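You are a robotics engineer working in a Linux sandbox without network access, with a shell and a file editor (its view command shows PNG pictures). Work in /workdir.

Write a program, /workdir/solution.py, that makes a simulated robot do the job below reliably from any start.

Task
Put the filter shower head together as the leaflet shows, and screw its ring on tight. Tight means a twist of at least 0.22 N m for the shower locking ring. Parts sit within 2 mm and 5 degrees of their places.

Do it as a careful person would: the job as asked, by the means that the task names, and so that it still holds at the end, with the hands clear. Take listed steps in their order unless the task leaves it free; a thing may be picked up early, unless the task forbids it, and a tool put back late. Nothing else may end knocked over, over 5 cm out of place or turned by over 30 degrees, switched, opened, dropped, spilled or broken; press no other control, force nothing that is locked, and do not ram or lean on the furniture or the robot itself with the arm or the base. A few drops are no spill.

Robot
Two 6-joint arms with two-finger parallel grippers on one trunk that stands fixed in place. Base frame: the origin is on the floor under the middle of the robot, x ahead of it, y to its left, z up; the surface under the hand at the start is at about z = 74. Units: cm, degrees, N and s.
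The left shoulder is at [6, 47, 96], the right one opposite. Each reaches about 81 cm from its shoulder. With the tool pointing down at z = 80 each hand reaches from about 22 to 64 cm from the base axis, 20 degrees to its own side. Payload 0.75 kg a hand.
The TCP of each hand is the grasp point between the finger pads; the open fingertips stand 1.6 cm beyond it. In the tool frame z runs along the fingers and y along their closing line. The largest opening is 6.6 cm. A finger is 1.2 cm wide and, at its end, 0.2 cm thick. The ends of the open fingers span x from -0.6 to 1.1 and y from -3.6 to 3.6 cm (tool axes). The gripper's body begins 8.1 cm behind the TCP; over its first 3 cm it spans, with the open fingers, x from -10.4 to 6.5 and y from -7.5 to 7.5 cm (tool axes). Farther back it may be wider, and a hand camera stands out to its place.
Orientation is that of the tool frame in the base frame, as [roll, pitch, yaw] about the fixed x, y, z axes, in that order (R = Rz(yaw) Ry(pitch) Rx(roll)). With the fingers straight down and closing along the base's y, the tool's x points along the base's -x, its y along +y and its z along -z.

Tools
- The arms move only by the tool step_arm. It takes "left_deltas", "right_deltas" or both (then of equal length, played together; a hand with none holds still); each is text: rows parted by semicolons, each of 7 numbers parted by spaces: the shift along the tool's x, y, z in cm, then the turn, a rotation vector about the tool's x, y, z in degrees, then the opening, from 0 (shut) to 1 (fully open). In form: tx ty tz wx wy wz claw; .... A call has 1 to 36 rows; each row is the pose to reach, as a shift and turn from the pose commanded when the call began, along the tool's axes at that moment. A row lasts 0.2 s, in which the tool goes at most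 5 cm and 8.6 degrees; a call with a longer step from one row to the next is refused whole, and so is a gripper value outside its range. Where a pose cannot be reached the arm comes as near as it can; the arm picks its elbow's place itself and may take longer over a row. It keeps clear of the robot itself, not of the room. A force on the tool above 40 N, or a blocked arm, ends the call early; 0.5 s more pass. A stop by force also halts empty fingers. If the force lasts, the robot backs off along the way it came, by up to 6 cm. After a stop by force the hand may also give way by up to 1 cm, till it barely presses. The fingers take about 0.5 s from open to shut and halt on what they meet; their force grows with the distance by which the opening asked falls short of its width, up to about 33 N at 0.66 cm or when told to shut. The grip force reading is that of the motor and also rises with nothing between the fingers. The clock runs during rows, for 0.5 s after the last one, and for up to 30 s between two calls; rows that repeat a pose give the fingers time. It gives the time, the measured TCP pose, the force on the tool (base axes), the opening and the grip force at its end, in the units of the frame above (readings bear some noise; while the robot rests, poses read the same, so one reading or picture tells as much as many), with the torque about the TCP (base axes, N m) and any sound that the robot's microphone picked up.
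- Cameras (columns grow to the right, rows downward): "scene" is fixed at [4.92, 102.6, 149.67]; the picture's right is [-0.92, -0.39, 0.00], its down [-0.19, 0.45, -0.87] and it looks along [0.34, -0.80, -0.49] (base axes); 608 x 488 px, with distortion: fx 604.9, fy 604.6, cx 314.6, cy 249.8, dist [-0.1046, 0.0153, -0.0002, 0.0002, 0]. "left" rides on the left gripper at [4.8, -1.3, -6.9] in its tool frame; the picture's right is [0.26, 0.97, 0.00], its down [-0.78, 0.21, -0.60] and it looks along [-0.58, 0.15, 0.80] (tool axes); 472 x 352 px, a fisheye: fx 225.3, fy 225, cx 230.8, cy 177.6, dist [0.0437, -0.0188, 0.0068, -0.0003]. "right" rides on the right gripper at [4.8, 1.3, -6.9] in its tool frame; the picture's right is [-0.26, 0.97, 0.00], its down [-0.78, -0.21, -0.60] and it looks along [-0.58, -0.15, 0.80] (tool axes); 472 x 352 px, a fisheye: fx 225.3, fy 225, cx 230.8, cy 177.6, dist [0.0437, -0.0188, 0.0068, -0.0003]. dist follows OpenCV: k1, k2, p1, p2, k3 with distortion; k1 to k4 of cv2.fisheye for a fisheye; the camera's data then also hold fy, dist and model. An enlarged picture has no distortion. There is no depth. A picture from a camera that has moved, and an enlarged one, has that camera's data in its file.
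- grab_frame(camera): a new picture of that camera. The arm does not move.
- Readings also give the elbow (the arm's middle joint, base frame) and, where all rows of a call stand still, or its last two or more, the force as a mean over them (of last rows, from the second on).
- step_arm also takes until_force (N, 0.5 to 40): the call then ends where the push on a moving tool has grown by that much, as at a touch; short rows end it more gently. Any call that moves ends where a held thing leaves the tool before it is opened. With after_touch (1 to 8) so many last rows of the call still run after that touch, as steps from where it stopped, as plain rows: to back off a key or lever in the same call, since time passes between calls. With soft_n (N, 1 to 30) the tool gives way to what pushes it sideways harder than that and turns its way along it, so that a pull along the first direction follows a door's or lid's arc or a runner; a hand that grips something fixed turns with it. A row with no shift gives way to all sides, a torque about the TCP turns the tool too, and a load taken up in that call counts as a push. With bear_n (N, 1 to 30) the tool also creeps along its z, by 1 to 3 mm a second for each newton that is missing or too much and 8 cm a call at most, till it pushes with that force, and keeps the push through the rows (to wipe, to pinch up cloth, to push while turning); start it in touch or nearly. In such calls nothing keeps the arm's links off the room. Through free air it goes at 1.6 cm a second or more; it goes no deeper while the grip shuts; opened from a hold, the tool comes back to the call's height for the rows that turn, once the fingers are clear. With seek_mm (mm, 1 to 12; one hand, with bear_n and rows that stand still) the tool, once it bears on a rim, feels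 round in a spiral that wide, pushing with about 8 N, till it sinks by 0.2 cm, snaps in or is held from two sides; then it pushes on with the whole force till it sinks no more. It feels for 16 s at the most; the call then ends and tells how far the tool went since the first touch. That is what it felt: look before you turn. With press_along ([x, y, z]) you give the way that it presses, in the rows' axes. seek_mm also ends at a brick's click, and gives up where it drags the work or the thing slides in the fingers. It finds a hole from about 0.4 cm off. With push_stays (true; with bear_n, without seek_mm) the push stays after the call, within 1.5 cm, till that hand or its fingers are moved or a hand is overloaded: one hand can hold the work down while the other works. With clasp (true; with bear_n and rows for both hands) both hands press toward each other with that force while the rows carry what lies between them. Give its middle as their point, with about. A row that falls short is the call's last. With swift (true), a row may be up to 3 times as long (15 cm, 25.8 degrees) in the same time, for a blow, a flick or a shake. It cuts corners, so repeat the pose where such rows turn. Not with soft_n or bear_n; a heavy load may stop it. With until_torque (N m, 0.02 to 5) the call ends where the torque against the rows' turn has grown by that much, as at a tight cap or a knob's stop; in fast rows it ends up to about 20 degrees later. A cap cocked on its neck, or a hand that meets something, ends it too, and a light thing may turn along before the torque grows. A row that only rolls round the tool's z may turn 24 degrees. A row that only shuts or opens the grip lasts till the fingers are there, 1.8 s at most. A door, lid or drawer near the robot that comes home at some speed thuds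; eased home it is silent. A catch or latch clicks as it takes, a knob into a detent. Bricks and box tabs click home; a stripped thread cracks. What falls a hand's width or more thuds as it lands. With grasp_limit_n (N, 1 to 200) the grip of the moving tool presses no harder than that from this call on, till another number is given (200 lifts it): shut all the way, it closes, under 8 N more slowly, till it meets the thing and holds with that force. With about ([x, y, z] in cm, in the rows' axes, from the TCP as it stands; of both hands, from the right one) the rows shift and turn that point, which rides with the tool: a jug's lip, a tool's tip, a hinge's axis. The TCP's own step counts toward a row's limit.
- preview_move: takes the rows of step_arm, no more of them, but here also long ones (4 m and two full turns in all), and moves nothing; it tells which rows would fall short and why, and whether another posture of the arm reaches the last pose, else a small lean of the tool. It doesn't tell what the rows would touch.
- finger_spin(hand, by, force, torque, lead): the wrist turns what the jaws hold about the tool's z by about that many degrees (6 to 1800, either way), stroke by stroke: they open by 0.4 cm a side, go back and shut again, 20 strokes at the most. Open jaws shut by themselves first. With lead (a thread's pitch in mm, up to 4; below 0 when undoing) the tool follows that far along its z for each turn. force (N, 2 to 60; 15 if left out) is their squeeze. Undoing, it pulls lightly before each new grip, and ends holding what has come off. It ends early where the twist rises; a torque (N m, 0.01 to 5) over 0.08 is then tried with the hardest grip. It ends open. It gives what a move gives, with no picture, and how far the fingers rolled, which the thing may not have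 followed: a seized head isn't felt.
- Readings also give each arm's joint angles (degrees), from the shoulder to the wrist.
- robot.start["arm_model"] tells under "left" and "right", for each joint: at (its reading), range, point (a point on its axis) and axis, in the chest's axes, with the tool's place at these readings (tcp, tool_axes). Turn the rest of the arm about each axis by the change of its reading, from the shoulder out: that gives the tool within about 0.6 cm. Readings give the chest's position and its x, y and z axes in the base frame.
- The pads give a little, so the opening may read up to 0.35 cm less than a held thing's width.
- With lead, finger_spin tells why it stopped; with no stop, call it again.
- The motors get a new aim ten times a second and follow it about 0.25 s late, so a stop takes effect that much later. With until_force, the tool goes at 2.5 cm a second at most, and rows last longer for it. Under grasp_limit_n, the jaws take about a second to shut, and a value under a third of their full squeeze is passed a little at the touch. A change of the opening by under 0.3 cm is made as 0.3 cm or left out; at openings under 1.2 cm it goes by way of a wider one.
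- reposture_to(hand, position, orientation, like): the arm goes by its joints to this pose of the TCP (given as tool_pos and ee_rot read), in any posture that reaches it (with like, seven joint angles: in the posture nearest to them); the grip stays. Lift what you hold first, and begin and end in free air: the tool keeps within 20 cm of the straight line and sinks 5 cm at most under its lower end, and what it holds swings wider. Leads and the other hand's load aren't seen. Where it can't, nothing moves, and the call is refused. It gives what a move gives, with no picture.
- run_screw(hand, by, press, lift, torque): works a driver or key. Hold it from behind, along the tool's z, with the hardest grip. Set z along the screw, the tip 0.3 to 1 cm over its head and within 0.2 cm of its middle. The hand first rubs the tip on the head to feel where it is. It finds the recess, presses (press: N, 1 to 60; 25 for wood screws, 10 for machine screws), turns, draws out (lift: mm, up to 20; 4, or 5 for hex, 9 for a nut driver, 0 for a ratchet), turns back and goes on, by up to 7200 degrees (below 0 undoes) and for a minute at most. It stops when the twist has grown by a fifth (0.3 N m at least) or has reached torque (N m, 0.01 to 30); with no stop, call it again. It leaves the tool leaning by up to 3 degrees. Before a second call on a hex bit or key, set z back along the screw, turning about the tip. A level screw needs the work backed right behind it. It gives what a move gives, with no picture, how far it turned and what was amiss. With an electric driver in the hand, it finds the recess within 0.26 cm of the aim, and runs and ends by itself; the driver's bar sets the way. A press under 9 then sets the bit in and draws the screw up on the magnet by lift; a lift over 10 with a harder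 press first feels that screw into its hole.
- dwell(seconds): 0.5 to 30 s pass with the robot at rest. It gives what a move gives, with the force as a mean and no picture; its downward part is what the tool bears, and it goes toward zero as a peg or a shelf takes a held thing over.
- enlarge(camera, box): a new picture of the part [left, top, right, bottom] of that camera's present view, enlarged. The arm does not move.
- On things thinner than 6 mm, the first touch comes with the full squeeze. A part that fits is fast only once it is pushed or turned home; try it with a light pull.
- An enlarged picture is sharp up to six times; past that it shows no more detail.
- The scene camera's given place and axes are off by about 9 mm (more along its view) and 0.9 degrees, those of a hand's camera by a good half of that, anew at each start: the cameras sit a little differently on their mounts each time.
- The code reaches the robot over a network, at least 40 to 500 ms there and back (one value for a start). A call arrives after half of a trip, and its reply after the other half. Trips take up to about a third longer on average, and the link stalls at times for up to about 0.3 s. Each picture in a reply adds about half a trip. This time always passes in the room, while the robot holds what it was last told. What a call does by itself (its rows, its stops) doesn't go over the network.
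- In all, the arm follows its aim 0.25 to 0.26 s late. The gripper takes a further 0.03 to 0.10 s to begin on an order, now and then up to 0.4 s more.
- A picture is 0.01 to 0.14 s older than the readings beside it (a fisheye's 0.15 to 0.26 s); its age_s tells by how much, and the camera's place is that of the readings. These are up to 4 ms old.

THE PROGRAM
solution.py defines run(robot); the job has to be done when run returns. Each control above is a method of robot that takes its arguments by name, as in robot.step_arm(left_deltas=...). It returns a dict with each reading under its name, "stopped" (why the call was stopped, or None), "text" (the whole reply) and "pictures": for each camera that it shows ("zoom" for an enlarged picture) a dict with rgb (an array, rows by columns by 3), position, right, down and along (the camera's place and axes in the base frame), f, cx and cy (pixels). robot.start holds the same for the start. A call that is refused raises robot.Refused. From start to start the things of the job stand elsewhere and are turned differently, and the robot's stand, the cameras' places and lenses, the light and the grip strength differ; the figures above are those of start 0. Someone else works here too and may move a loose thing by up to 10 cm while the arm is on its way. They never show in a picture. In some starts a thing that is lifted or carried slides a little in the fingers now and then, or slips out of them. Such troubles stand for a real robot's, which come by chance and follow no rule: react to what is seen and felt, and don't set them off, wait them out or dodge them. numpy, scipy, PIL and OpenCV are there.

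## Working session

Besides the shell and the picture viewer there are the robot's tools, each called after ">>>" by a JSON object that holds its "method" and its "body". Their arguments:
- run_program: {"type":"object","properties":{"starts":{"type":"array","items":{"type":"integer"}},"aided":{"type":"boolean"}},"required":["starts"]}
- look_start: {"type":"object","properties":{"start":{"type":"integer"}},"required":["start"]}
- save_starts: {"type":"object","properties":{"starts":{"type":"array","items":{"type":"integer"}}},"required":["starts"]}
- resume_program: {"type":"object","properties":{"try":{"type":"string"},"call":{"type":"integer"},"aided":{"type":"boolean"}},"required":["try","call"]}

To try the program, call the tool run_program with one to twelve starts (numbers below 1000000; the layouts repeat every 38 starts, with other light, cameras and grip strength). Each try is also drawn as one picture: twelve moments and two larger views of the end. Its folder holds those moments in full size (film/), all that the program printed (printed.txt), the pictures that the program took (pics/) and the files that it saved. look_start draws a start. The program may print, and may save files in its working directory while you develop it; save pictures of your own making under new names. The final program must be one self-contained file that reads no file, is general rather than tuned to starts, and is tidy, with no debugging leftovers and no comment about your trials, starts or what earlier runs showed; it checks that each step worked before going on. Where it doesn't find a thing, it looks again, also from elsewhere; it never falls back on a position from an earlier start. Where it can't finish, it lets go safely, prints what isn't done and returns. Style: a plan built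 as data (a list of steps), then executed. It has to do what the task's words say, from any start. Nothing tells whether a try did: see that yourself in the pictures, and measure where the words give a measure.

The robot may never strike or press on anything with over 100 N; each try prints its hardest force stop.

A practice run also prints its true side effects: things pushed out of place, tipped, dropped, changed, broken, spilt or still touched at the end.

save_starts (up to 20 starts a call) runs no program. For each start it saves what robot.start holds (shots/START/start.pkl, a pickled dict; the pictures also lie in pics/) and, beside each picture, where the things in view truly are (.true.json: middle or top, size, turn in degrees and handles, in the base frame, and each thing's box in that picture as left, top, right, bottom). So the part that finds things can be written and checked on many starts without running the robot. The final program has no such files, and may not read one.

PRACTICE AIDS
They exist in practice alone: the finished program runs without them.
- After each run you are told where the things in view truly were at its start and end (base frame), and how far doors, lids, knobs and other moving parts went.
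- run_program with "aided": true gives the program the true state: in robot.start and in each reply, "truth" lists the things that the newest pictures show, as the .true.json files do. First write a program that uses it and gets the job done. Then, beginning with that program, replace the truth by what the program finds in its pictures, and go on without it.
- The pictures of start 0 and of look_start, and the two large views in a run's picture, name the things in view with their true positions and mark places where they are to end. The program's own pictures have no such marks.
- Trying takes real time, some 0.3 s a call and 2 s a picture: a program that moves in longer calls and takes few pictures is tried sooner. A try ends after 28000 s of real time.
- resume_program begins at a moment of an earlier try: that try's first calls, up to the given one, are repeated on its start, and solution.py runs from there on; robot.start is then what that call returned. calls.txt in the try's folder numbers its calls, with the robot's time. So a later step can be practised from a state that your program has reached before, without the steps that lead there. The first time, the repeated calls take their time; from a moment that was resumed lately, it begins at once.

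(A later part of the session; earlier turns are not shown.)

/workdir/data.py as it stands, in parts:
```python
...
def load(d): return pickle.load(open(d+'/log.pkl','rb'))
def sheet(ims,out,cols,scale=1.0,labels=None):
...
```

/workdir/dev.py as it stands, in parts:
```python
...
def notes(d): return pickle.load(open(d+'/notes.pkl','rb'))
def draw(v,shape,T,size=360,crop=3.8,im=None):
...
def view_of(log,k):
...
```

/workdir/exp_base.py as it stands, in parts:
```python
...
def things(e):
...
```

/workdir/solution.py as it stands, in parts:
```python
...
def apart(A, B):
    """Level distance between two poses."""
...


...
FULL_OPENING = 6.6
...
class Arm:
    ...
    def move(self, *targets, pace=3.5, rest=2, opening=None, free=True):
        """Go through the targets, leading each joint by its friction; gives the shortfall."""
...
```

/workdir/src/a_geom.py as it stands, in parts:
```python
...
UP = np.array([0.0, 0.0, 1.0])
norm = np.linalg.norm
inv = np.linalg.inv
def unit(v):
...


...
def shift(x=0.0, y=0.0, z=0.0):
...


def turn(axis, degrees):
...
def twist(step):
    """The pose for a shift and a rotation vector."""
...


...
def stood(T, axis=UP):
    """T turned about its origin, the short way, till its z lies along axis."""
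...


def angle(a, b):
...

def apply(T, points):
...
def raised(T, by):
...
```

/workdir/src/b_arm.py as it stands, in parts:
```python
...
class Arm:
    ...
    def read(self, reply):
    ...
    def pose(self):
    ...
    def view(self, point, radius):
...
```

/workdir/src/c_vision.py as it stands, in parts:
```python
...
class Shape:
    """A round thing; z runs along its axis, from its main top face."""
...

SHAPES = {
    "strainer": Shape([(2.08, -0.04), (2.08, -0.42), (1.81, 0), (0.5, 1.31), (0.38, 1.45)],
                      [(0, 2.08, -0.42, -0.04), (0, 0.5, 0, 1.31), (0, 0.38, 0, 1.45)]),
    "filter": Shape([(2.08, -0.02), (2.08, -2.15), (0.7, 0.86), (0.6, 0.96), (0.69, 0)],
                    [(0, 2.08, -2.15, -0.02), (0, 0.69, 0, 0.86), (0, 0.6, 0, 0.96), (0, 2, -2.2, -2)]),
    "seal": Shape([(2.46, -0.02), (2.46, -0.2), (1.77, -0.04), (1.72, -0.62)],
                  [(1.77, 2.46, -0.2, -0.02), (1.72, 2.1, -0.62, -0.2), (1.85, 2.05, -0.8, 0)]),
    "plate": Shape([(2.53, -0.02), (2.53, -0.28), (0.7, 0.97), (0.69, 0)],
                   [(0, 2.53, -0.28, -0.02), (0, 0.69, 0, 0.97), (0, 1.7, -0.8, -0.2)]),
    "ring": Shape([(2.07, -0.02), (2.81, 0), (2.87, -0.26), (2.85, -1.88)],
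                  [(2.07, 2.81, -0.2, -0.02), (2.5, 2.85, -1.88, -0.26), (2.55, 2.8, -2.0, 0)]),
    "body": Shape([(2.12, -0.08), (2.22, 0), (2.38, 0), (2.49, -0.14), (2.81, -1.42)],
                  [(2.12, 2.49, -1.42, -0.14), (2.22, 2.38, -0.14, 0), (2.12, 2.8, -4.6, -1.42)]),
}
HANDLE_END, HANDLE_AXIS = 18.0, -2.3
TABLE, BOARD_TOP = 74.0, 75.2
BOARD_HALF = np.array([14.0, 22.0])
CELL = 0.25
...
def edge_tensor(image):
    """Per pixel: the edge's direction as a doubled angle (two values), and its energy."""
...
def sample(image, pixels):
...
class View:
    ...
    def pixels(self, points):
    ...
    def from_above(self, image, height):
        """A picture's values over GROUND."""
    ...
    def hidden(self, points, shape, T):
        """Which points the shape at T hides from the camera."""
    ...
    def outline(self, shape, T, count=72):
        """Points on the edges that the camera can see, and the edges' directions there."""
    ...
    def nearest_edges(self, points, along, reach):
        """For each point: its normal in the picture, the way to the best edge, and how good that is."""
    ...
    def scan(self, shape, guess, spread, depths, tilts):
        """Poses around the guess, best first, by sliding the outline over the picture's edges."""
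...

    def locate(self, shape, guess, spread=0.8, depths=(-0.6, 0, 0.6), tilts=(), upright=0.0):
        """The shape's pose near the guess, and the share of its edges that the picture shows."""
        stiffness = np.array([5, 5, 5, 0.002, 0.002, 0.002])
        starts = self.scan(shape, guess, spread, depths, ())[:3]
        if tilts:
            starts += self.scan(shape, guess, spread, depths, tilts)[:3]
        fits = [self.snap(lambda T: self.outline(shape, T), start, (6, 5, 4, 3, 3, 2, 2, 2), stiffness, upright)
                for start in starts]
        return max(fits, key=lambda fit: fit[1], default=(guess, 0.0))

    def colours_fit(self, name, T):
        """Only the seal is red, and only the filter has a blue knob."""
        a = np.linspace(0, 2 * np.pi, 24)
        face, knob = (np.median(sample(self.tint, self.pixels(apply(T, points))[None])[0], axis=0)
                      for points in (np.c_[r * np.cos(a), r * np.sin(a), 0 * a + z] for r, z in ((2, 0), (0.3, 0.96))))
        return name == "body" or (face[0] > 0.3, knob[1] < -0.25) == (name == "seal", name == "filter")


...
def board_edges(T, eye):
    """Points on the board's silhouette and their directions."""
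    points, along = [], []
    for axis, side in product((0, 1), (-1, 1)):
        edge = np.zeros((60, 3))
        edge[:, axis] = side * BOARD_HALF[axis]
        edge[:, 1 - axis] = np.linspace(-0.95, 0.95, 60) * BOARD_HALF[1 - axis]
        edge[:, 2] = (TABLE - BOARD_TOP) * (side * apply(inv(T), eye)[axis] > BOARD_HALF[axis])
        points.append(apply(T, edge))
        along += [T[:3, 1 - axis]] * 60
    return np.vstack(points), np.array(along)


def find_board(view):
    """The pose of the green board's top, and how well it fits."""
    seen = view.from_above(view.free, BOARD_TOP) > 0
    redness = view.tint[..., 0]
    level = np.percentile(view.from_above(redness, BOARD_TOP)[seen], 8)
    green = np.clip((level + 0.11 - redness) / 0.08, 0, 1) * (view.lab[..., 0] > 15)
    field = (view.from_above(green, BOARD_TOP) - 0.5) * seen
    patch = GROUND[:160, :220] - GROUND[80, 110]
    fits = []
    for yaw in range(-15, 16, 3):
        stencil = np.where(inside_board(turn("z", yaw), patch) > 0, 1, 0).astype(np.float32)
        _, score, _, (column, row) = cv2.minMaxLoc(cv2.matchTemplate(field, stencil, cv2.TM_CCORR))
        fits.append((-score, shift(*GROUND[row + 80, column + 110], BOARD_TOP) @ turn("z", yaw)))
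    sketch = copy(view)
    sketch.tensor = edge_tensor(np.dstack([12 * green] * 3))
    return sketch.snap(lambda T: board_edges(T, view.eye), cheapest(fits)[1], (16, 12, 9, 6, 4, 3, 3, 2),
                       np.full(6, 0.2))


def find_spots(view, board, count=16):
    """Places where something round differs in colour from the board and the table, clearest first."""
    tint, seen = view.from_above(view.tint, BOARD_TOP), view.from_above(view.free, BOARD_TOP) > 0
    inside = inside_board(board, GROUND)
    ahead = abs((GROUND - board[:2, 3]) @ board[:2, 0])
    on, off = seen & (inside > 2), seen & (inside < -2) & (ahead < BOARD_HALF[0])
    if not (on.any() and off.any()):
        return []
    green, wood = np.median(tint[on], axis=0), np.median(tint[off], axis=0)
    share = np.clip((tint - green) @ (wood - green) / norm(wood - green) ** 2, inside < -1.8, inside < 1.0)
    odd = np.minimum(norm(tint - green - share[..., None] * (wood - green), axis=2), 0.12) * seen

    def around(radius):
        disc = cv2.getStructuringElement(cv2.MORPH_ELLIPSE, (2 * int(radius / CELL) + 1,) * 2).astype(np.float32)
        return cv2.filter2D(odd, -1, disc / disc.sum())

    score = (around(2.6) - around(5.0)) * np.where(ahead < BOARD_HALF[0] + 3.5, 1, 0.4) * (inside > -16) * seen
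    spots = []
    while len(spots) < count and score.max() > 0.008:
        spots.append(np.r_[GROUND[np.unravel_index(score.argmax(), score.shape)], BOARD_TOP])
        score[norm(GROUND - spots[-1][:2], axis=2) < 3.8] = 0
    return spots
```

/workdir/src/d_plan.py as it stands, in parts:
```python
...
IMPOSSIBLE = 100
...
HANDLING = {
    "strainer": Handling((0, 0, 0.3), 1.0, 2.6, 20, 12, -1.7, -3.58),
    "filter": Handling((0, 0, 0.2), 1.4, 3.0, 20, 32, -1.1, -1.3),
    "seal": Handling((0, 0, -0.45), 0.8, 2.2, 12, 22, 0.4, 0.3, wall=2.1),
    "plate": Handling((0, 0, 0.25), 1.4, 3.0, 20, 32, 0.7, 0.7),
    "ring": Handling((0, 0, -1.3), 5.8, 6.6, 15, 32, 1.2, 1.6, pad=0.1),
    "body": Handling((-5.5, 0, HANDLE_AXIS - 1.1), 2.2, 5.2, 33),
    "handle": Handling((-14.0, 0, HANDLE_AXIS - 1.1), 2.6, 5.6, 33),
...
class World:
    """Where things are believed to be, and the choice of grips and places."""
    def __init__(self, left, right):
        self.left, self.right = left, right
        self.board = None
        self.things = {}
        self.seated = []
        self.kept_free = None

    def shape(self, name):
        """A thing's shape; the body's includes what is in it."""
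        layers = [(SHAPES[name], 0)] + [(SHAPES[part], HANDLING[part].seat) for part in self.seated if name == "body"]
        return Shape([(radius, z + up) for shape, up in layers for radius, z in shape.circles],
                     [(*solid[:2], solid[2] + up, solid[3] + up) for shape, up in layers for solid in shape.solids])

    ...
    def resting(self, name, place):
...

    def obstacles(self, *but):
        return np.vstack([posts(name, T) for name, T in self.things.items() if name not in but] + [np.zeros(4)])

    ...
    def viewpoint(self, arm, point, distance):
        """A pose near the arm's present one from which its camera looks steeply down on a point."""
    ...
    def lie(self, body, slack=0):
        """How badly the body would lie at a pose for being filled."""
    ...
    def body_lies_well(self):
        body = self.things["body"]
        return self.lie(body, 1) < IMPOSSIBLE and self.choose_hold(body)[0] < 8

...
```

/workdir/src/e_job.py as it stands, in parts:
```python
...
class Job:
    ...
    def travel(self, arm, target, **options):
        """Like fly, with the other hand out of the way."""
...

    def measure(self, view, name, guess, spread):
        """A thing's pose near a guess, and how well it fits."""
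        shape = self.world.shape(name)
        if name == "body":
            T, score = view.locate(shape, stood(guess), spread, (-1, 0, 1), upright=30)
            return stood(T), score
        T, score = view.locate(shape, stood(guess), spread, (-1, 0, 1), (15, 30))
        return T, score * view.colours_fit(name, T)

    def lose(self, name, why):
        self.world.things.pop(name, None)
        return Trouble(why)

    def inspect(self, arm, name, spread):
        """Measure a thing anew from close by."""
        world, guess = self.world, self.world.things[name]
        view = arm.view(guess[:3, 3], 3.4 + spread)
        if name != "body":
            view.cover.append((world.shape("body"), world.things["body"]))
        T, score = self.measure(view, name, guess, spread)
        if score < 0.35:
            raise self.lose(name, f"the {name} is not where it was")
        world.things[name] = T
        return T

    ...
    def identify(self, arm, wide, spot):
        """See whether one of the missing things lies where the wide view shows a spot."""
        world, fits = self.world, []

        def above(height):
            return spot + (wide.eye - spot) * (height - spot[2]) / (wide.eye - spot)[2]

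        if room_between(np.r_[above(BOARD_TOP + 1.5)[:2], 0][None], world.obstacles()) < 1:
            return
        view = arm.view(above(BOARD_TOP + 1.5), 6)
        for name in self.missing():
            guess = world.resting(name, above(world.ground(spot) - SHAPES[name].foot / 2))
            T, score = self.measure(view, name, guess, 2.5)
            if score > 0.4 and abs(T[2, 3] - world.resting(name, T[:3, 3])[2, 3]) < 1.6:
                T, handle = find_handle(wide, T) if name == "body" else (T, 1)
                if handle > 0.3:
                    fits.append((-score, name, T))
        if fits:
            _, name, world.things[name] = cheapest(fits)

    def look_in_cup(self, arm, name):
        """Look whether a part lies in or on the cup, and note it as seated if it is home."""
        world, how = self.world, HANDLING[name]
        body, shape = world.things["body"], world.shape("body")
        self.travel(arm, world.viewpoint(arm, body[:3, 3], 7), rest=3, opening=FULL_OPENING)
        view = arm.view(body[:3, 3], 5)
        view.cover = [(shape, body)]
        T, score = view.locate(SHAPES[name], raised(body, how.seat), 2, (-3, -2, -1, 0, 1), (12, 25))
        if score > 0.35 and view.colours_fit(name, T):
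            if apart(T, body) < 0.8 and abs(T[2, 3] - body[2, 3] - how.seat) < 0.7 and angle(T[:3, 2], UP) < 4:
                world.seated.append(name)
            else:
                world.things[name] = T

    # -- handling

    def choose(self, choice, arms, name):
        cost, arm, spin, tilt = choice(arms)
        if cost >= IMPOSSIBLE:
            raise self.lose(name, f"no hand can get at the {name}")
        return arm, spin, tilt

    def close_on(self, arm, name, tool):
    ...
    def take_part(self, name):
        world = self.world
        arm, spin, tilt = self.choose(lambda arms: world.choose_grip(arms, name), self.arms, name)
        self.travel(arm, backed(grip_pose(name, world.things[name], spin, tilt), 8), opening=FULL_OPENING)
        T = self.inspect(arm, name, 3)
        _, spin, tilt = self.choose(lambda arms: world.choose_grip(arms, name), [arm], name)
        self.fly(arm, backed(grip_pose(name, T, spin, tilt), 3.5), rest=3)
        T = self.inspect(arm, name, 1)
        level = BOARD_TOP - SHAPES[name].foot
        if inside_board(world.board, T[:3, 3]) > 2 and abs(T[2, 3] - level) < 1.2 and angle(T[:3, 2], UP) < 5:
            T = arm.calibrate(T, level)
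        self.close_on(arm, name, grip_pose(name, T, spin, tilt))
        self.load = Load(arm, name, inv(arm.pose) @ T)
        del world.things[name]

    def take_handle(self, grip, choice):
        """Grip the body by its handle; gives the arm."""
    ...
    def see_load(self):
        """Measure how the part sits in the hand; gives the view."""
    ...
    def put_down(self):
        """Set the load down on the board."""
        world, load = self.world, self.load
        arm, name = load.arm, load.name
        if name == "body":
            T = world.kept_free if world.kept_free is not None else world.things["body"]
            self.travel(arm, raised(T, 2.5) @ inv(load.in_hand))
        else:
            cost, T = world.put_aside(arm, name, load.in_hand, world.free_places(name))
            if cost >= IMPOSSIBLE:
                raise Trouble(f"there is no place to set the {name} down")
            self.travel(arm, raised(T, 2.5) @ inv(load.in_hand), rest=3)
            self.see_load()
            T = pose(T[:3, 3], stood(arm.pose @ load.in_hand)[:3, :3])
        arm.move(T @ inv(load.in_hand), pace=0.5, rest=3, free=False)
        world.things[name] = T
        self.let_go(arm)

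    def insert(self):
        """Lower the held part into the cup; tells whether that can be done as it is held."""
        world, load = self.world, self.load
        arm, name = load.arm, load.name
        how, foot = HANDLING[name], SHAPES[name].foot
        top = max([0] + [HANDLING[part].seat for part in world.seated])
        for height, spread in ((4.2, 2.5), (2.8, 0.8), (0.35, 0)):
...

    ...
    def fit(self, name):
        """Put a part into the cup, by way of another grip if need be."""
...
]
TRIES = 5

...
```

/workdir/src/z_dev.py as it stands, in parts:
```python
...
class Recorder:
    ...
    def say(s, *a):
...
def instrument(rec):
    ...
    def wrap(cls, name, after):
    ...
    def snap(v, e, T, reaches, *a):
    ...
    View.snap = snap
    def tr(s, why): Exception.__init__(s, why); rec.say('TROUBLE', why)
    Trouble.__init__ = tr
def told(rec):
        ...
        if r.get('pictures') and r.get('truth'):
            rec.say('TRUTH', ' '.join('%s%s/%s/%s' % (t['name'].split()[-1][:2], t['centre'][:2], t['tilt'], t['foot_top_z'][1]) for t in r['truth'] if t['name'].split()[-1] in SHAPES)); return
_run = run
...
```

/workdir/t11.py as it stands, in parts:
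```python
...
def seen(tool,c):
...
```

```bash
cd /workdir && cat > t15.py <<'E'
from dev import *
import sys
G=[]; names=list(SHAPES)
for d in sorted(sum([glob.glob(f'runs/{a}_*') for a in sys.argv[1:]],[])):
    st,log=load(d); N=notes(d); done=set()
    if 'truth' not in st: continue
    for i0,k0 in [(i,k) for i,kind,k in N if kind=='spots']:
        key=tuple((k0['camera'][:3,3]/3).round())
        if key in done: continue
        i1=next((i for i in range(i0+1,len(log)) if log[i][0]!='enlarge'),len(log))
        if i1-i0<8: continue
        done.add(key); th={t['name'].split()[-1]:t for t in log[i0][2]['truth']}
        if 'board' not in th: continue
        best={}
        for i in range(i0+1,i1):
            k=next((k for j,kind,k in N if kind=='fit' and j==i),None)
            if k is None: continue
            v=view_of(log,k); v.cover=[]
            for n,t in th.items():
                if n not in SHAPES or t['tilt']>3 or (n!='body' and t['foot_top_z'][0]>75.3): continue
                s=SHAPES[n]; c=np.array(t['centre']); c[2]=(74 if t['foot_top_z'][0]<74.5 else 75.2)-s.foot
                if n=='body': c=c+7.55*np.r_[np.cos(np.radians(t['yaw'])),np.sin(np.radians(t['yaw'])),0]
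                if norm(k['guess'][:2,3]-c[:2])>2.6: continue
                T,q=v.locate(s,pose(c),2.5,(-1,0,1),upright=3)
                if q>best.get(n,(0.5,))[0]: best[n]=(q,apply(inv(k['camera']),T[:3,3]),c)
        v=view_of(log,k0); B,q=find_board(v)
        red=v.tint[...,0]; lev=np.percentile(v.from_above(red,75.2)[v.from_above(v.free,75.2)>0],8); v.tensor=edge_tensor(np.dstack([12*np.clip((lev+.11-red)/.08,0,1)]*3))
        P,A=board_edges(B,v.eye); nrm,way,worth=v.nearest_edges(P,A,3); ok=worth>0.5
        b=th['board']; Bt=shift(*b['centre'][:2],75.2)@turn('z',(b['yaw']+45)%90-45)
        if len(best)>=3 and q>0.7: G.append(dict(cam=Bt@inv(B)@v.camera,best=best,L=apply(inv(B),P[ok]),px=(v.pixels(P)+nrm*way[:,None])[ok],nrm=nrm[ok],v=v,Bt=Bt,d=d))
print(len(G),'groups')
def res(x,show=False):
    out=[]; R={n:[] for n in names}
    for j,g in enumerate(G):
        s=x[8+7*j:15+7*j]; cam=g['cam']@twist(s[:6]); v=g['v']; v.camera=cam
        L=g['L'].copy(); L[:,:2]*=1+x[6]/BOARD_HALF; L[:,2]*=1+x[7]
        out.append(((v.pixels(apply(g['Bt']@turn('z',s[6]),L))-g['px'])*g['nrm']).sum(1)/v.f*40/0.4); out.append([s[6]/.3])
        for n,(q,V,c) in g['best'].items():
            W=apply(inv(cam),c); out.append((unit(W)-unit(V))*40/(0.08 if n=='body' else 0.04)); r=norm(W)/norm(V); out.append([(r/x[names.index(n)]-1)/0.005]); R[n].append(r)
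    if show:
        for n in R: print(n,np.round(x[names.index(n)],4),len(R[n]),np.round(np.std(R[n]),4))
    return np.concatenate(out)
r=least_squares(res,np.r_[np.ones(6),0,0,np.zeros(7*len(G))],loss='soft_l1'); res(r.x,True); print('edge',r.x[6:8],'rms',np.sqrt((r.fun**2).mean()))
print(r.x[8:].reshape(-1,7).mean(0),r.x[8:].reshape(-1,7).std(0))
E
python3 t15.py 013 014
```

```text
4 groups
strainer 0.9948 4 0.0063
filter 0.9984 3 0.0012
seal 1.0285 4 0.0015
plate 1.0009 3 0.003
ring 1.0325 4 0.0007
body -11.3648 0 nan
edge [-0.19  0.7 ] rms 0.38968459244393067
[ 0.38  0.31  0.61  0.75 -0.26 -0.33  0.26] [0.22 0.13 0.08 0.17 0.11 0.25 0.17]
numpy/_core/_methods.py:222: RuntimeWarning: Degrees of freedom <= 0 for slice
  ret = _var(a, axis=axis, dtype=dtype, out=out, ddof=ddof,
numpy/_core/_methods.py:180: RuntimeWarning: invalid value encountered in divide
  arrmean = um.true_divide(arrmean, div, out=arrmean,
numpy/_core/_methods.py:214: RuntimeWarning: invalid value encountered in scalar divide
  ret = ret.dtype.type(ret / rcount)
```

```bash
cd /workdir && python3 - <<'E'
p='src/c_vision.py'; s=open(p).read()
a=s.index('SHAPES = {'); b=s.index('HANDLE_END')
s=s[:a]+'''SHAPES = {
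    "strainer": Shape([(2.07, -0.04), (2.07, -0.42), (1.8, 0), (0.5, 1.3), (0.38, 1.44)],
                      [(0, 2.07, -0.42, -0.04), (0, 0.5, 0, 1.3), (0, 0.38, 0, 1.44)]),
    "filter": Shape([(2.08, -0.02), (2.08, -2.15), (0.7, 0.86), (0.6, 0.96), (0.69, 0)],
                    [(0, 2.08, -2.15, -0.02), (0, 0.69, 0, 0.86), (0, 0.6, 0, 0.96), (0, 2, -2.2, -2)]),
    "seal": Shape([(2.53, -0.02), (2.53, -0.21), (1.82, -0.04), (1.77, -0.64)],
                  [(1.82, 2.53, -0.21, -0.02), (1.77, 2.16, -0.64, -0.21), (1.9, 2.1, -0.8, 0)]),
    "plate": Shape([(2.53, -0.02), (2.53, -0.28), (0.7, 0.97), (0.69, 0)],
                   [(0, 2.53, -0.28, -0.02), (0, 0.69, 0, 0.97), (0, 1.7, -0.8, -0.2)]),
    "ring": Shape([(2.14, -0.02), (2.9, 0), (2.96, -0.27), (2.94, -1.94)],
                  [(2.14, 2.9, -0.2, -0.02), (2.6, 2.94, -1.94, -0.27), (2.65, 2.85, -1.96, 0)]),
    "body": Shape([(2.18, -0.08), (2.29, 0), (2.45, 0), (2.565, -0.14), (2.895, -1.46)],
                  [(2.18, 2.565, -1.46, -0.14), (2.29, 2.45, -0.14, 0), (2.18, 2.88, -4.6, -1.46)]),
}
'''+s[b:]
open(p,'w').write(s)
E
cat > t16.py <<'E'
from dev import *
import sys
w=World(None,None); order=['strainer','filter','seal','plate']
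for d in sorted(sum([glob.glob(f'runs/{a}_*') for a in sys.argv[1:]],[])):
    st,log=load(d); N=notes(d); seen=set(); cnt={}
    for i,kind,k in N:
        if kind!='fit' or i in seen or not log[i][2].get('truth'): continue
        seen.add(i); th={t['name'].split()[-1]:t for t in log[i][2]['truth']}
        if 'body' not in th or log[i][2]['pictures']['zoom']['f']<450: continue
        lk=[x for j,kk,x in N if kk=='look' and j==i][0]
        if lk['opening']<6.3: continue
        b=th['body']; c=np.array(b['centre'])+7.55*np.r_[np.cos(np.radians(b['yaw'])),np.sin(np.radians(b['yaw'])),0]
        if norm(k['guess'][:2,3]-c[:2])>2 or norm(k['camera'][:3,3]-c)>25: continue
        ins=[n for n in order if n in th and norm(np.array(th[n]['centre'])[:2]-c[:2])<1 and th[n]['tilt']<2]
        if not ins or cnt.get(ins[-1],0)>=1: continue
        n=ins[-1]; cnt[n]=1; v=view_of(log,k); G=pose((*k['guess'][:2,3],79.8))
        v.cover=[(SHAPES['body'],G)]; P,q=v.locate(SHAPES[n],raised(G,HANDLING[n].seat),1.5,(-1,0,1),upright=3)
        G=raised(stood(P),-HANDLING[n].seat); v.cover=[(SHAPES[n],P)]; B,qb=v.locate(SHAPES['body'],G,.3,(-.4,0,.4),upright=30)
        ray=unit(G[:3,3]-v.eye); dd=B[:3,3]-G[:3,3]; lat=unit(ray*(1,1,0))
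        print(d[5:],i,n,'q %.2f %.2f'%(q,qb),'body-part: along %.2f side %.2f z %.2f'%(dd@lat,dd@np.cross(lat,UP),dd[2]),'slant %.0f dist %.0f'%(angle(ray,-UP),norm(G[:3,3]-v.eye)),'z %.2f'%G[2,3])
E
python3 t16.py 012 014 | sort -k3,3 -s
sed -i 's/np.clip((lev+.11-red)\/.08,0,1)/np.clip((lev+.2-red)\/.2,0,1)*1.5/' t15.py; python3 t15.py 014 2>/dev/null
```

```text
012_start116 61 filter q 0.56 0.53 body-part: along 0.00 side 0.07 z 0.03 slant 20 dist 16 z 79.56
012_start2 61 filter q 0.61 0.47 body-part: along 0.10 side -0.07 z -0.09 slant 26 dist 14 z 79.82
012_start40 59 filter q 0.66 0.51 body-part: along 0.14 side -0.03 z -0.21 slant 24 dist 16 z 79.84
012_start78 53 filter q 0.65 0.48 body-part: along 0.08 side 0.00 z -0.14 slant 26 dist 15 z 79.86
014_start18 96 filter q 0.55 0.43 body-part: along 0.12 side 0.00 z -0.55 slant 19 dist 15 z 80.55
014_start2 71 filter q 0.67 0.50 body-part: along 0.05 side 0.03 z -0.21 slant 19 dist 14 z 80.15
014_start5 83 filter q 0.71 0.52 body-part: along 0.09 side -0.01 z -0.39 slant 19 dist 15 z 80.06
012_start2 109 plate q 0.70 0.65 body-part: along 0.14 side -0.04 z 0.14 slant 17 dist 16 z 79.61
014_start18 304 plate q 0.72 0.78 body-part: along 0.22 side 0.03 z -0.37 slant 19 dist 16 z 79.50
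012_start116 88 seal q 0.75 0.61 body-part: along 0.05 side 0.02 z 0.10 slant 19 dist 15 z 79.40
012_start40 87 seal q 0.80 0.74 body-part: along 0.06 side 0.02 z 0.09 slant 20 dist 15 z 79.66
014_start18 277 seal q 0.79 0.79 body-part: along 0.22 side 0.04 z -0.34 slant 21 dist 16 z 80.80
014_start2 127 seal q 0.78 0.57 body-part: along -0.01 side 0.03 z 0.04 slant 18 dist 15 z 79.57
012_start116 37 strainer q 0.77 0.52 body-part: along 0.11 side 0.02 z -0.15 slant 24 dist 14 z 79.78
012_start2 29 strainer q 0.80 0.42 body-part: along -0.03 side 0.03 z -0.09 slant 30 dist 14 z 79.84
012_start40 32 strainer q 0.73 0.47 body-part: along 0.11 side 0.08 z -0.18 slant 26 dist 14 z 79.83
012_start78 28 strainer q 0.80 0.43 body-part: along 0.08 side -0.07 z -0.08 slant 28 dist 13 z 79.77
014_start18 61 strainer q 0.69 0.49 body-part: along 0.10 side 0.06 z -0.10 slant 19 dist 16 z 80.24
014_start2 38 strainer q 0.69 0.53 body-part: along -0.05 side 0.07 z -0.13 slant 19 dist 16 z 79.65
014_start5 60 strainer q 0.79 0.53 body-part: along 0.03 side -0.04 z -0.26 slant 19 dist 15 z 79.94
2 groups
strainer 0.997 2 0.0064
filter 1.0004 1 0.0
seal 0.9999 2 0.0019
plate 0.9997 2 0.0026
ring 1.002 2 0.0003
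body 12.0953 0 nan
edge [-0.09  0.45] rms 0.4324662397182751
[ 0.21  0.36  0.57  0.8  -0.09 -0.26  0.36] [0.27 0.03 0.04 0.02 0.09 0.31 0.13]
```

```bash
cd /workdir && python3 - <<'E'
s=open('t16.py').read()
a=s.index("        G=raised(stood(P)")
s=s[:a]+'''        G=raised(stood(P),-HANDLING[n].seat); v.cover=[(SHAPES[n],P)]
        if n in('strainer','filter'):
            B,qb=v.locate(SHAPES['body'],G,.3,(-.4,0,.4),upright=30); ray=unit(G[:3,3]-v.eye); dd=B[:3,3]-G[:3,3]; G=pose(G[:3,3]+dd-ray*(dd@ray))
        a=np.linspace(0,2*np.pi,90,endpoint=False); M=np.zeros((len(Z),len(RR)))
        for iz,z in enumerate(Z):
            pts=apply(G,np.stack([RR[:,None]*np.cos(a),RR[:,None]*np.sin(a),0*RR[:,None]*a+z],-1)); al=np.stack([-np.sin(a),np.cos(a),0*a],-1)
            at=v.pixels(pts); nr=unit(v.pixels(pts+.01*al)-at)[...,::-1]*(1,-1); t=sample(v.tensor,at); nx,ny=nr[...,0],nr[...,1]
            e=np.maximum(t[...,0]*(nx*nx-ny*ny)+t[...,1]*2*nx*ny,0); e=np.sqrt(e); e=e/(e+6)
            e*=~v.hidden(pts.reshape(-1,3),SHAPES[n],raised(G,HANDLING[n].seat)@np.diag([1.02,1.02,1,1])).reshape(e.shape)
            M[iz]=e.mean(1)
        acc.setdefault(n in('strainer','filter'),[]).append(M)
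        if len(ex)<6 and n in ('filter','seal','plate') and '014' in d: ex.append(draw(v,SHAPES['body'],G,440,3.6))
ims=[]
for k,Ms in acc.items():
    M=np.mean(Ms,0); from scipy.ndimage import maximum_filter
    pk=np.argwhere((M==maximum_filter(M,(7,5)))&(M>.55*M.max())); print(k,[(round(RR[j],2),round(Z[i],2),round(M[i,j],2)) for i,j in pk])
    ims.append(cv2.resize(cv2.applyColorMap((M/M.max()*255).astype(np.uint8),cv2.COLORMAP_VIRIDIS)[...,::-1],(440,440),interpolation=cv2.INTER_NEAREST))
sheet(ims+ex[:4],'pics/m.png',3,1)
'''
s=s.replace("w=World(None,None);","acc={};ex=[];Z=np.arange(.4,-2.4,-.04);RR=np.arange(1.9,3.15,.0125);np.set_printoptions(legacy='1.25');w=World(None,None);")
open('t17.py','w').write(s)
E
python3 t17.py 012 014
```

```text
True [(2.29, 0.32, 0.32), (2.19, 0.12, 0.38), (2.25, 0.0, 0.45), (2.47, 0.0, 0.5), (2.15, -0.12, 0.51), (2.54, -0.12, 0.54), (2.47, -0.44, 0.37), (2.57, -0.88, 0.37), (1.99, -1.0, 0.31), (2.81, -1.2, 0.42), (2.9, -1.36, 0.43)]
False [(2.56, 0.28, 0.52)]
```

View /workdir/pics/m.png

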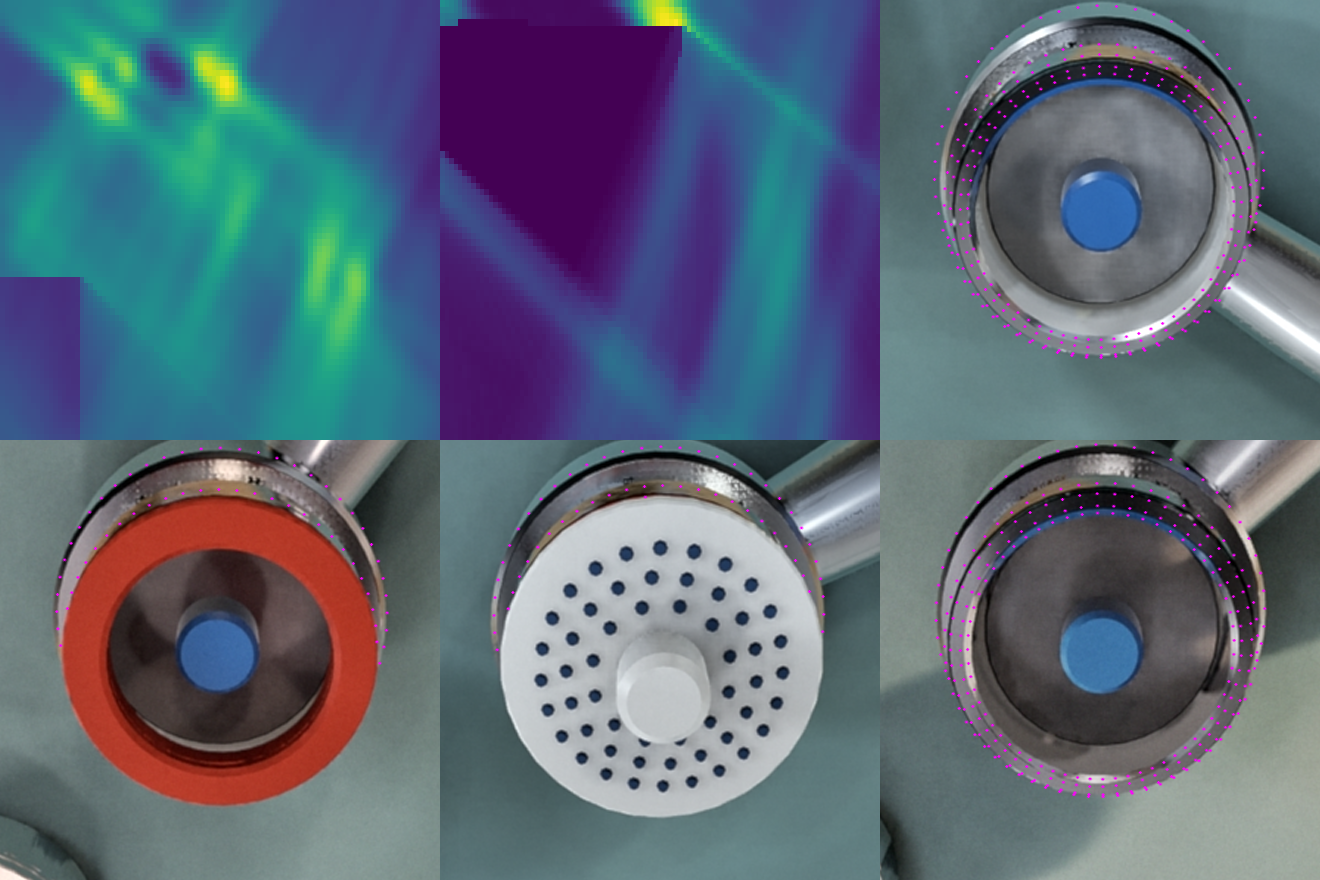

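```bash
cd /workdir && python3 - <<'E'
p='src/c_vision.py'; s=open(p).read()
a=s.index('    "body": Shape('); b=s.index('}\nHANDLE_END')
s=s[:a]+'''    "body": Shape([(2.15, -0.1), (2.25, 0), (2.46, 0), (2.55, -0.12), (2.81, -1.2), (2.9, -1.36)],
                  [(2.15, 2.55, -1.2, -0.12), (2.25, 2.46, -0.12, 0), (2.15, 2.89, -4.6, -1.36)]),
'''+s[b:]
s=s.replace("green = np.clip((level + 0.11 - redness) / 0.08, 0, 1)","green = np.clip((level + 0.17 - redness) / 0.17, 0, 1)")
s=s.replace("field = (view.from_above(green, BOARD_TOP) - 0.5) * seen","field = np.clip(view.from_above(green, BOARD_TOP) - 0.65, -0.2, 0.2) * seen")
s=s.replace("np.dstack([12 * green] * 3)","np.dstack([16 * green] * 3)")
s=s.replace('''        edge[:, axis] = side * BOARD_HALF[axis]
''','''        side_shows = side * apply(inv(T), eye)[axis] > BOARD_HALF[axis]
        edge[:, axis] = side * (BOARD_HALF[axis] - (0 if side_shows else 0.1))
''').replace("(TABLE - BOARD_TOP) * (side * apply(inv(T), eye)[axis] > BOARD_HALF[axis])","(TABLE - BOARD_TOP) * side_shows")
a=s.index('    def around(radius):'); b=s.index('    spots = []')
s=s[:a]+'''    x, y = np.meshgrid(*[np.arange(-5.5, 5.6, CELL)] * 2)
    radius, bearing = np.hypot(x, y), np.degrees(np.arctan2(y, x))

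    def sectors(inner, outer):
        kernels = [(radius > inner) & (radius < outer) & ((bearing - start) % 360 < 45) for start in range(0, 360, 45)]
        return np.sort([cv2.filter2D(odd, -1, np.float32(kernel / kernel.sum())) for kernel in kernels], axis=0)

    score = sectors(1.2, 2.8)[:4].mean(0) - sectors(3.8, 5.5)[2:6].mean(0)
    score *= np.where(ahead < BOARD_HALF[0] + 3.5, 1, 0.4) * (inside > -16) * seen
    global DBG; DBG = odd, score.copy()
'''+s[b:]
open(p,'w').write(s)
E
python3 t15.py 014 2>/dev/null | tail -2
cat > t18.py <<'E'
from dev import *
import dev,sys
ims=[];lab=[]
for d in sorted(sum([glob.glob(f'runs/{a}_*') for a in sys.argv[1:]],[])):
    st,log=load(d); N=notes(d); done=set()
    for i0,k0 in [(i,k) for i,kind,k in N if kind=='spots']:
        key=k0['camera'][1,3]>0
        if key in done: continue
        done.add(key); v=view_of(log,k0); sp=find_spots(v,k0['board']); odd,sc=dev.DBG
        im=np.dstack([np.clip(odd/.12*255,0,255).astype(np.uint8)]*3).copy()
        for j,p in enumerate(sp):
            r,c=int((p[0]-6)/CELL),int((p[1]+50)/CELL); cv2.circle(im,(c,r),12,(255,0,0)); cv2.putText(im,'%d'%(sc[r,c]*1000),(c+10,r),0,.4,(0,255,0))
        ims.append(im[20:260,40:370]); lab.append(d[9:])
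sheet(ims[:8],'pics/m.png',4,1.1,lab)
E
python3 t18.py 014
```

```text
edge [ 0.02 -0.35] rms 0.446994502462168
[ 0.28  0.59  0.33  0.74 -0.13 -0.31  0.33] [0.23 0.   0.03 0.   0.   0.32 0.18]
```

View /workdir/pics/m.png

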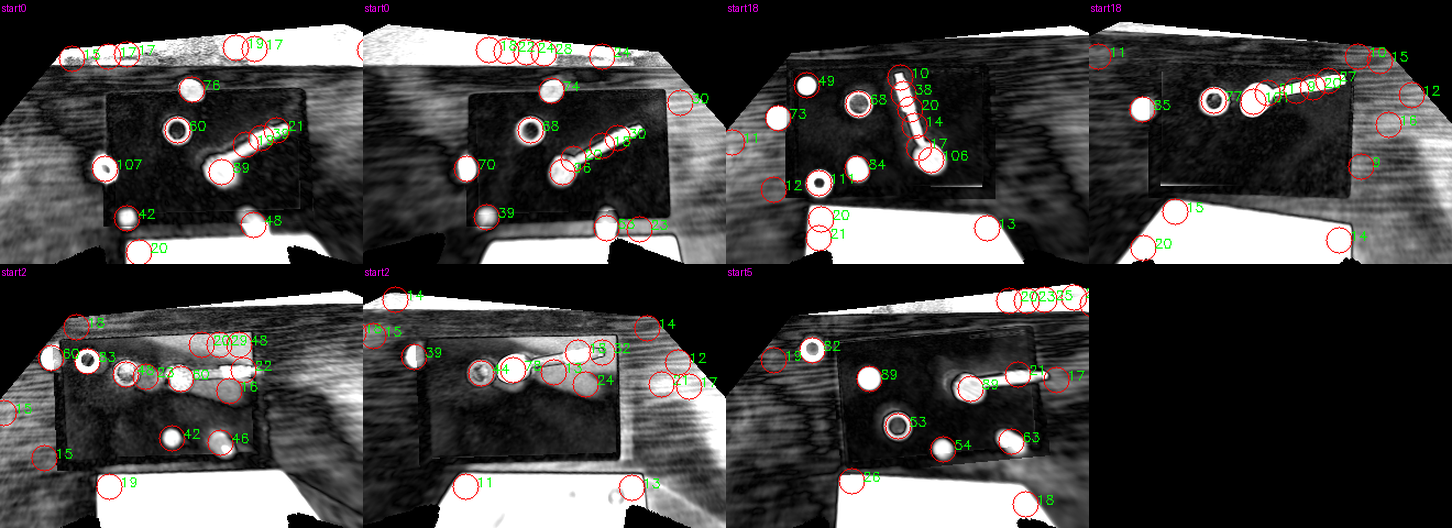

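```bash
cd /workdir && python3 - <<'E'
p='src/c_vision.py'; s=open(p).read()
s=s.replace("    global DBG; DBG = odd, score.copy()\n","")
s=s.replace("count=16):","count=12):").replace("score.max() > 0.008","score.max() > 0.02")
a=s.index('    def locate('); b=s.index('    def colours_fit(')
s=s[:a]+'''    def locate(self, shape, guess, spread, depths, tilts=(), upright=0.0, possible=lambda T: True):
        """The shape's pose near the guess, and the share of its edges that the picture shows."""
        starts = list(filter(possible, self.scan(shape, guess, spread, depths, ())))[:3]
        if tilts:
            starts += list(filter(possible, self.scan(shape, guess, spread, depths, tilts)))[:5]
        fits = [self.snap(lambda T: self.outline(shape, T), start, (6, 5, 4, 3, 3, 2, 2, 2),
                          np.repeat([5, 0.002], 3), upright) for start in starts]
        return max((fit for fit in fits if possible(fit[0])), key=lambda fit: fit[1], default=(guess, 0.0))

'''+s[b:]
open(p,'w').write(s)

p='src/d_plan.py'; s=open(p).read()
s=s.replace('self.seated = []','self.seated = {}')
s=s.replace('''[(SHAPES[part], HANDLING[part].seat) for part in self.seated if name == "body"]''','''[(SHAPES[part], up) for part, up in self.seated.items() if name == "body"]''')
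s=s.replace('''    def obstacles(self''','''    def can_lie(self, name, T):
        """Whether a thing can rest at a pose, neither sunk into anything nor in the air."""
        body = self.things.get("body")
        if name != "body" and body is not None and apart(T, body) < 2.5:
            return HANDLING[name].seat - 0.9 < T[2, 3] - body[2, 3] < 4.5
        return -1.2 < T[2, 3] - self.resting(name, T[:3, 3])[2, 3] < 2.2

    def obstacles(self''')
s=s.replace('HANDLE_AXIS - 1.1)','HANDLE_AXIS - 1.5)').replace('(0, 0, -0.45), 0.8','(0, 0, -0.5), 0.75').replace('5.8, 6.6, 15','5.9, 6.6, 15').replace('2.2, 5.2, 33','2.3, 5.2, 33')
s=s.replace("self.lie(body, 1) < IMPOSSIBLE","self.lie(body, 2 if self.seated else 0.8) < IMPOSSIBLE")
open(p,'w').write(s)

p='src/e_job.py'; s=open(p).read()
a=s.index('        shape = self.world.shape(name)\n        if name == "body":'); b=s.index('    def lose(')
s=s[:a]+'''        world, possible = self.world, lambda T: self.world.can_lie(name, T)
        if name == "body":
            T, score = view.locate(world.shape(name), stood(guess), spread, (-1, 0, 1), (), 30, possible)
            return stood(T), score
        if "body" in world.things:
            view.cover = [(world.shape("body"), world.things["body"])]
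        T, score = view.locate(SHAPES[name], stood(guess), spread, depths, (15, 30), 0, possible)
        return T, score * view.colours_fit(name, T)

'''+s[b:]
s=s.replace('def measure(self, view, name, guess, spread):','def measure(self, view, name, guess, spread, depths=(-1, 0, 1)):')
s=s.replace('''        view = arm.view(guess[:3, 3], 3.4 + spread)
        if name != "body":
            view.cover.append((world.shape("body"), world.things["body"]))
        T, score = self.measure(view, name, guess, spread)
''','''        T, score = self.measure(arm.view(guess[:3, 3], 3.4 + spread), name, guess, spread)
''')
s=s.replace('''            if score > 0.4 and abs(T[2, 3] - world.resting(name, T[:3, 3])[2, 3]) < 1.6:
''','''            if score > 0.4:
''')
a=s.index('        world, how = self.world, HANDLING[name]\n        body, shape'); b=s.index('    # -- handling')
s=s[:a]+'''        world, home = self.world, raised(self.world.things["body"], HANDLING[name].seat)
        self.travel(arm, world.viewpoint(arm, world.things["body"][:3, 3], 7), rest=3, opening=FULL_OPENING)
        T, score = self.measure(arm.view(world.things["body"][:3, 3], 5), name, home, 2, (-4, -3, -2, -1, 0))
        if score > 0.35:
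            if apart(T, home) < 1.2 and T[2, 3] - home[2, 3] < 0.9 and angle(T[:3, 2], UP) < 4:
                world.seated[name] = HANDLING[name].seat
            else:
                world.things[name] = T

'''+s[b:]
s=s.replace("top = max([0] + [HANDLING[part].seat for part in world.seated])","top = max([0, *world.seated.values()])")
s=s.replace('''        del world.things[name]
''','''        del world.things[name]
        arm.move(raised(arm.pose, 2.5), pace=0.6, rest=0, free=False)
''')
s=s.replace('''            self.travel(arm, raised(T, 2.5) @ inv(load.in_hand))
''','''            arm.move(raised(arm.pose, 2.5), pace=0.5, rest=0, free=False)
            self.travel(arm, raised(T, 2.5) @ inv(load.in_hand), pace=1.8)
''')
s=s.replace('TRIES = 5','TRIES = 3')
open(p,'w').write(s)
p='src/z_dev.py'; s=open(p).read()
s=s.replace("    def tr(s, why)",'''    J = []
    wrap(Job, '__init__', lambda r, job, robot: J.append(job))
    def settled(r, arm, *a, **k):
        job = J[0]
        if job.load and job.load.arm is arm:
            H = job.load.in_hand; v = job.see_load(); B, q = v.locate(job.world.shape('body'), job.world.things['body'], 0.3, (0,), (), 30)
            rec.say('ALIGN', job.load.name, float(q), (arm.pose @ job.load.in_hand)[:3, 3] - B[:3, 3], 'in tool', ((arm.pose @ job.load.in_hand)[:3, 3] - B[:3, 3]) * (1, 1, 0) @ arm.pose[:3, :2]); job.load.in_hand = H
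    wrap(Arm, 'settle', settled)
    def tr(s, why)''')
open(p,'w').write(s)
E
cat src/[a-z]_*.py > solution.py; python3 t12.py | head -2
```

```text
 0 c9.5 (47,7)y-63->(38,-3)y-90 l0/0 hold2.3,180/-30 R55 L59 room-3.7|rir0>(46,-8):11 1.5s stR20:13 fiL10:2 seR0:1 plR0:1 riR0:1 2.5s
 1 c8.1 (41,9)y-63->(41,-3)y-90 l0/0 hold2.4,180/-30 R56 L61 room2.3|1.8s stL10:2 fiL10:2 seR0:1 plR0:1 riR0:1 3.2s
```

>>> {"method": "run_program", "body": {"starts": [2,5,0,18], "aided": true}}

```text
start 2: the program crashed; ended at 320 s after 281 calls; force stops 0; side effects: none; picture: runs/015_start2/film.png
truly, at the start (base frame, cm): hand shower body middle [35.4, 5.7, 77.5], turned -89.0 degrees; mesh strainer middle [49.9, -2.5, 76.1], turned -82.0 degrees; bead filter middle [51.0, 7.8, 76.8], turned -169.0 degrees; shower seal middle [32.1, -20.7, 75.6], turned 95.0 degrees; spray plate middle [31.7, -29.0, 75.2], turned 19.0 degrees; shower locking ring middle [34.8, -12.3, 76.2], turned -89.0 degrees; green work board middle [41.2, -4.7, 74.6], turned -89.0 degrees; shower head leaflet middle [68.6, 1.8, 87.3], turned -90.0 degrees
truly, at the end (base frame, cm): hand shower body middle [35.4, 5.6, 77.5], turned -89.0 degrees; mesh strainer middle [35.6, -2.0, 76.7], turned -61.0 degrees; bead filter middle [35.5, -2.0, 77.9], turned 177.0 degrees; shower seal middle [35.2, -2.0, 80.0], turned 108.0 degrees; spray plate middle [31.7, -29.1, 75.2], turned 19.0 degrees; shower locking ring middle [34.8, -12.3, 76.2], turned -89.0 degrees; green work board middle [41.2, -4.7, 74.6], turned -89.0 degrees; boat funnel middle [39.5, 58.5, 76.2], turned -90.0 degrees; shower head leaflet middle [68.6, 1.8, 87.3], turned -90.0 degrees; boat funnel middle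 [39.5, 64.0, 76.2], turned -90.0 degrees; funnel crown middle [31.5, 66.1, 74.6], turned -90.0 degrees; upper deck middle [48.5, 65.0, 75.0], turned -90.0 degrees; funnel crown middle [31.5, 72.3, 74.6], turned -90.0 degrees; wheelhouse middle [39.5, 71.5, 75.2], turned -80.0 degrees
Could not put the seal in: the seal is not seated
Could not lay the body within reach: the seal is not where it was
Could not lay the body within reach: the seal is not where it was
Could not lay the body within reach: the seal is not where it was
Traceback (most recent call last):
  File "solution.py", line 1362, in run
    rec.save()
    ~~~~~~~~^^
  File "solution.py", line 1293, in save
    pickle.dump(s.notes, open('notes.pkl', 'wb')); s.out.close()
    ~~~~~~~~~~~^^^^^^^^^^^^^^^^^^^^^^^^^^^^^^^^^^
AttributeError: Can't get local object 'Job.measure.<locals>.<lambda>'

start 5: the program crashed; ended at 549 s after 259 calls; force stops 0; side effects: none; picture: runs/015_start5/film.png
truly, at the start (base frame, cm): hand shower body middle [35.7, 18.5, 77.5], turned -84.0 degrees; mesh strainer middle [51.3, 7.7, 76.1], turned -174.0 degrees; bead filter middle [49.4, 22.0, 76.8], turned 169.0 degrees; shower seal middle [29.0, -21.2, 74.4], turned -73.0 degrees; spray plate middle [35.4, -8.5, 76.1], turned 166.0 degrees; shower locking ring middle [45.2, -2.9, 76.2], turned -79.0 degrees; green work board middle [39.8, 7.5, 74.6], turned -86.0 degrees; shower head leaflet middle [69.0, 5.2, 87.3], turned -94.0 degrees; boat funnel middle [39.5, 68.5, 76.2], turned -90.0 degrees
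truly, at the end (base frame, cm): hand shower body middle [33.1, 6.8, 77.5], turned -102.0 degrees; mesh strainer middle [31.6, -0.6, 76.7], turned 163.0 degrees; bead filter middle [31.6, -0.6, 77.9], turned 137.0 degrees; spray plate middle [31.6, -0.6, 80.6], turned 131.0 degrees; shower locking ring middle [31.6, -0.6, 80.3], turned 144.0 degrees; green work board middle [39.8, 7.5, 74.6], turned -86.0 degrees; boat funnel middle [39.5, 68.5, 76.2], turned -90.0 degrees
Could not put the seal in: the seal is not seated
Traceback (most recent call last):
  File "solution.py", line 1362, in run
    rec.save()
    ~~~~~~~~^^
  File "solution.py", line 1293, in save
    pickle.dump(s.notes, open('notes.pkl', 'wb')); s.out.close()
    ~~~~~~~~~~~^^^^^^^^^^^^^^^^^^^^^^^^^^^^^^^^^^
AttributeError: Can't get local object 'Job.measure.<locals>.<lambda>'

start 0: the program crashed; ended at 567 s after 382 calls; force stops 0; side effects: none; picture: runs/015_start0/film.png
truly, at the start (base frame, cm): hand shower body middle [43.3, 13.3, 77.5], turned -63.0 degrees; mesh strainer middle [59.3, -11.5, 76.1], turned -22.0 degrees; bead filter middle [59.1, 15.2, 76.8], turned 38.0 degrees; shower seal middle [48.7, -16.4, 75.2], turned 2.0 degrees; spray plate middle [31.0, 2.7, 75.8], turned 147.0 degrees; shower locking ring middle [39.4, -1.2, 76.2], turned -88.0 degrees; green work board middle [45.7, 6.5, 74.6], turned -88.0 degrees
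truly, at the end (base frame, cm): hand shower body middle [35.9, 4.9, 77.5], turned -80.0 degrees; mesh strainer middle [37.2, -2.6, 76.7], turned -4.0 degrees; bead filter middle [37.2, -2.6, 77.9], turned 14.0 degrees; shower seal middle [37.2, -2.6, 79.7], turned 54.0 degrees; spray plate middle [31.0, 2.7, 75.8], turned 147.0 degrees; shower locking ring middle [45.1, -6.1, 76.2], turned -88.0 degrees; green work board middle [45.7, 6.5, 74.6], turned -88.0 degrees; shower head leaflet middle [74.9, 10.0, 87.3], turned -88.0 degrees; boat funnel middle [44.5, 68.5, 76.2], turned -90.0 degrees
Could not put the seal in: the seal is not seated
Could not lay the body within reach: the body is not where it was
Could not put the seal in: the seal is not where it was
Could not find the body and the parts: not found: seal
Could not find the body and the parts: not found: seal
Could not put the seal in: the seal is not where it was
Traceback (most recent call last):
  File "solution.py", line 1362, in run
    rec.save()
    ~~~~~~~~^^
  File "solution.py", line 1293, in save
    pickle.dump(s.notes, open('notes.pkl', 'wb')); s.out.close()
    ~~~~~~~~~~~^^^^^^^^^^^^^^^^^^^^^^^^^^^^^^^^^^
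AttributeError: Can't get local object 'Job.measure.<locals>.<lambda>'

start 18: the program crashed; ended at 344 s after 306 calls; force stops 0; side effects: none; picture: runs/015_start18/film.png
truly, at the start (base frame, cm): hand shower body middle [38.5, 1.4, 77.5], turned 16.0 degrees; mesh strainer middle [31.1, -21.4, 76.1], turned 96.0 degrees; bead filter middle [49.2, -10.7, 76.8], turned 122.0 degrees; shower seal middle [52.6, -19.2, 75.6], turned 143.0 degrees; spray plate middle [38.3, -28.2, 74.9], turned -117.0 degrees; shower locking ring middle [35.0, -10.2, 76.2], turned -90.0 degrees; green work board middle [41.4, -2.7, 74.6], turned -90.0 degrees; shower head leaflet middle [70.4, -1.3, 87.3], turned -95.0 degrees
truly, at the end (base frame, cm): hand shower body middle [31.4, 7.6, 77.5], turned -77.0 degrees; mesh strainer middle [33.1, 0.2, 76.7], turned 102.0 degrees; bead filter middle [33.0, 0.2, 77.9], turned 148.0 degrees; shower seal middle [33.0, 0.2, 79.7], turned 164.0 degrees; spray plate middle [38.3, -28.2, 74.9], turned -117.0 degrees; shower locking ring middle [35.0, -10.2, 76.2], turned -90.0 degrees; green work board middle [41.4, -2.7, 74.6], turned -90.0 degrees; boat funnel middle [39.5, 58.5, 76.2], turned -90.0 degrees; shower head leaflet middle [70.4, -1.3, 87.3], turned -95.0 degrees; boat funnel middle [39.5, 64.0, 76.2], turned -90.0 degrees; funnel crown middle [31.5, 66.1, 74.6], turned -90.0 degrees; upper deck middle [48.5, 65.0, 75.0], turned -90.0 degrees; funnel crown middle [31.5, 72.3, 74.6], turned -90.0 degrees; wheelhouse middle [39.5, 71.5, 75.2], turned -80.0 degrees
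Could not put the seal in: the seal is not seated
Could not put the seal in: the seal is not seated
Could not find the body and the parts: not found: seal
Could not find the body and the parts: not found: seal
Could not find the body and the parts: not found: seal
Traceback (most recent call last):
  File "solution.py", line 1362, in run
    rec.save()
    ~~~~~~~~^^
  File "solution.py", line 1293, in save
    pickle.dump(s.notes, open('notes.pkl', 'wb')); s.out.close()
    ~~~~~~~~~~~^^^^^^^^^^^^^^^^^^^^^^^^^^^^^^^^^^
AttributeError: Can't get local object 'Job.measure.<locals>.<lambda>'
```

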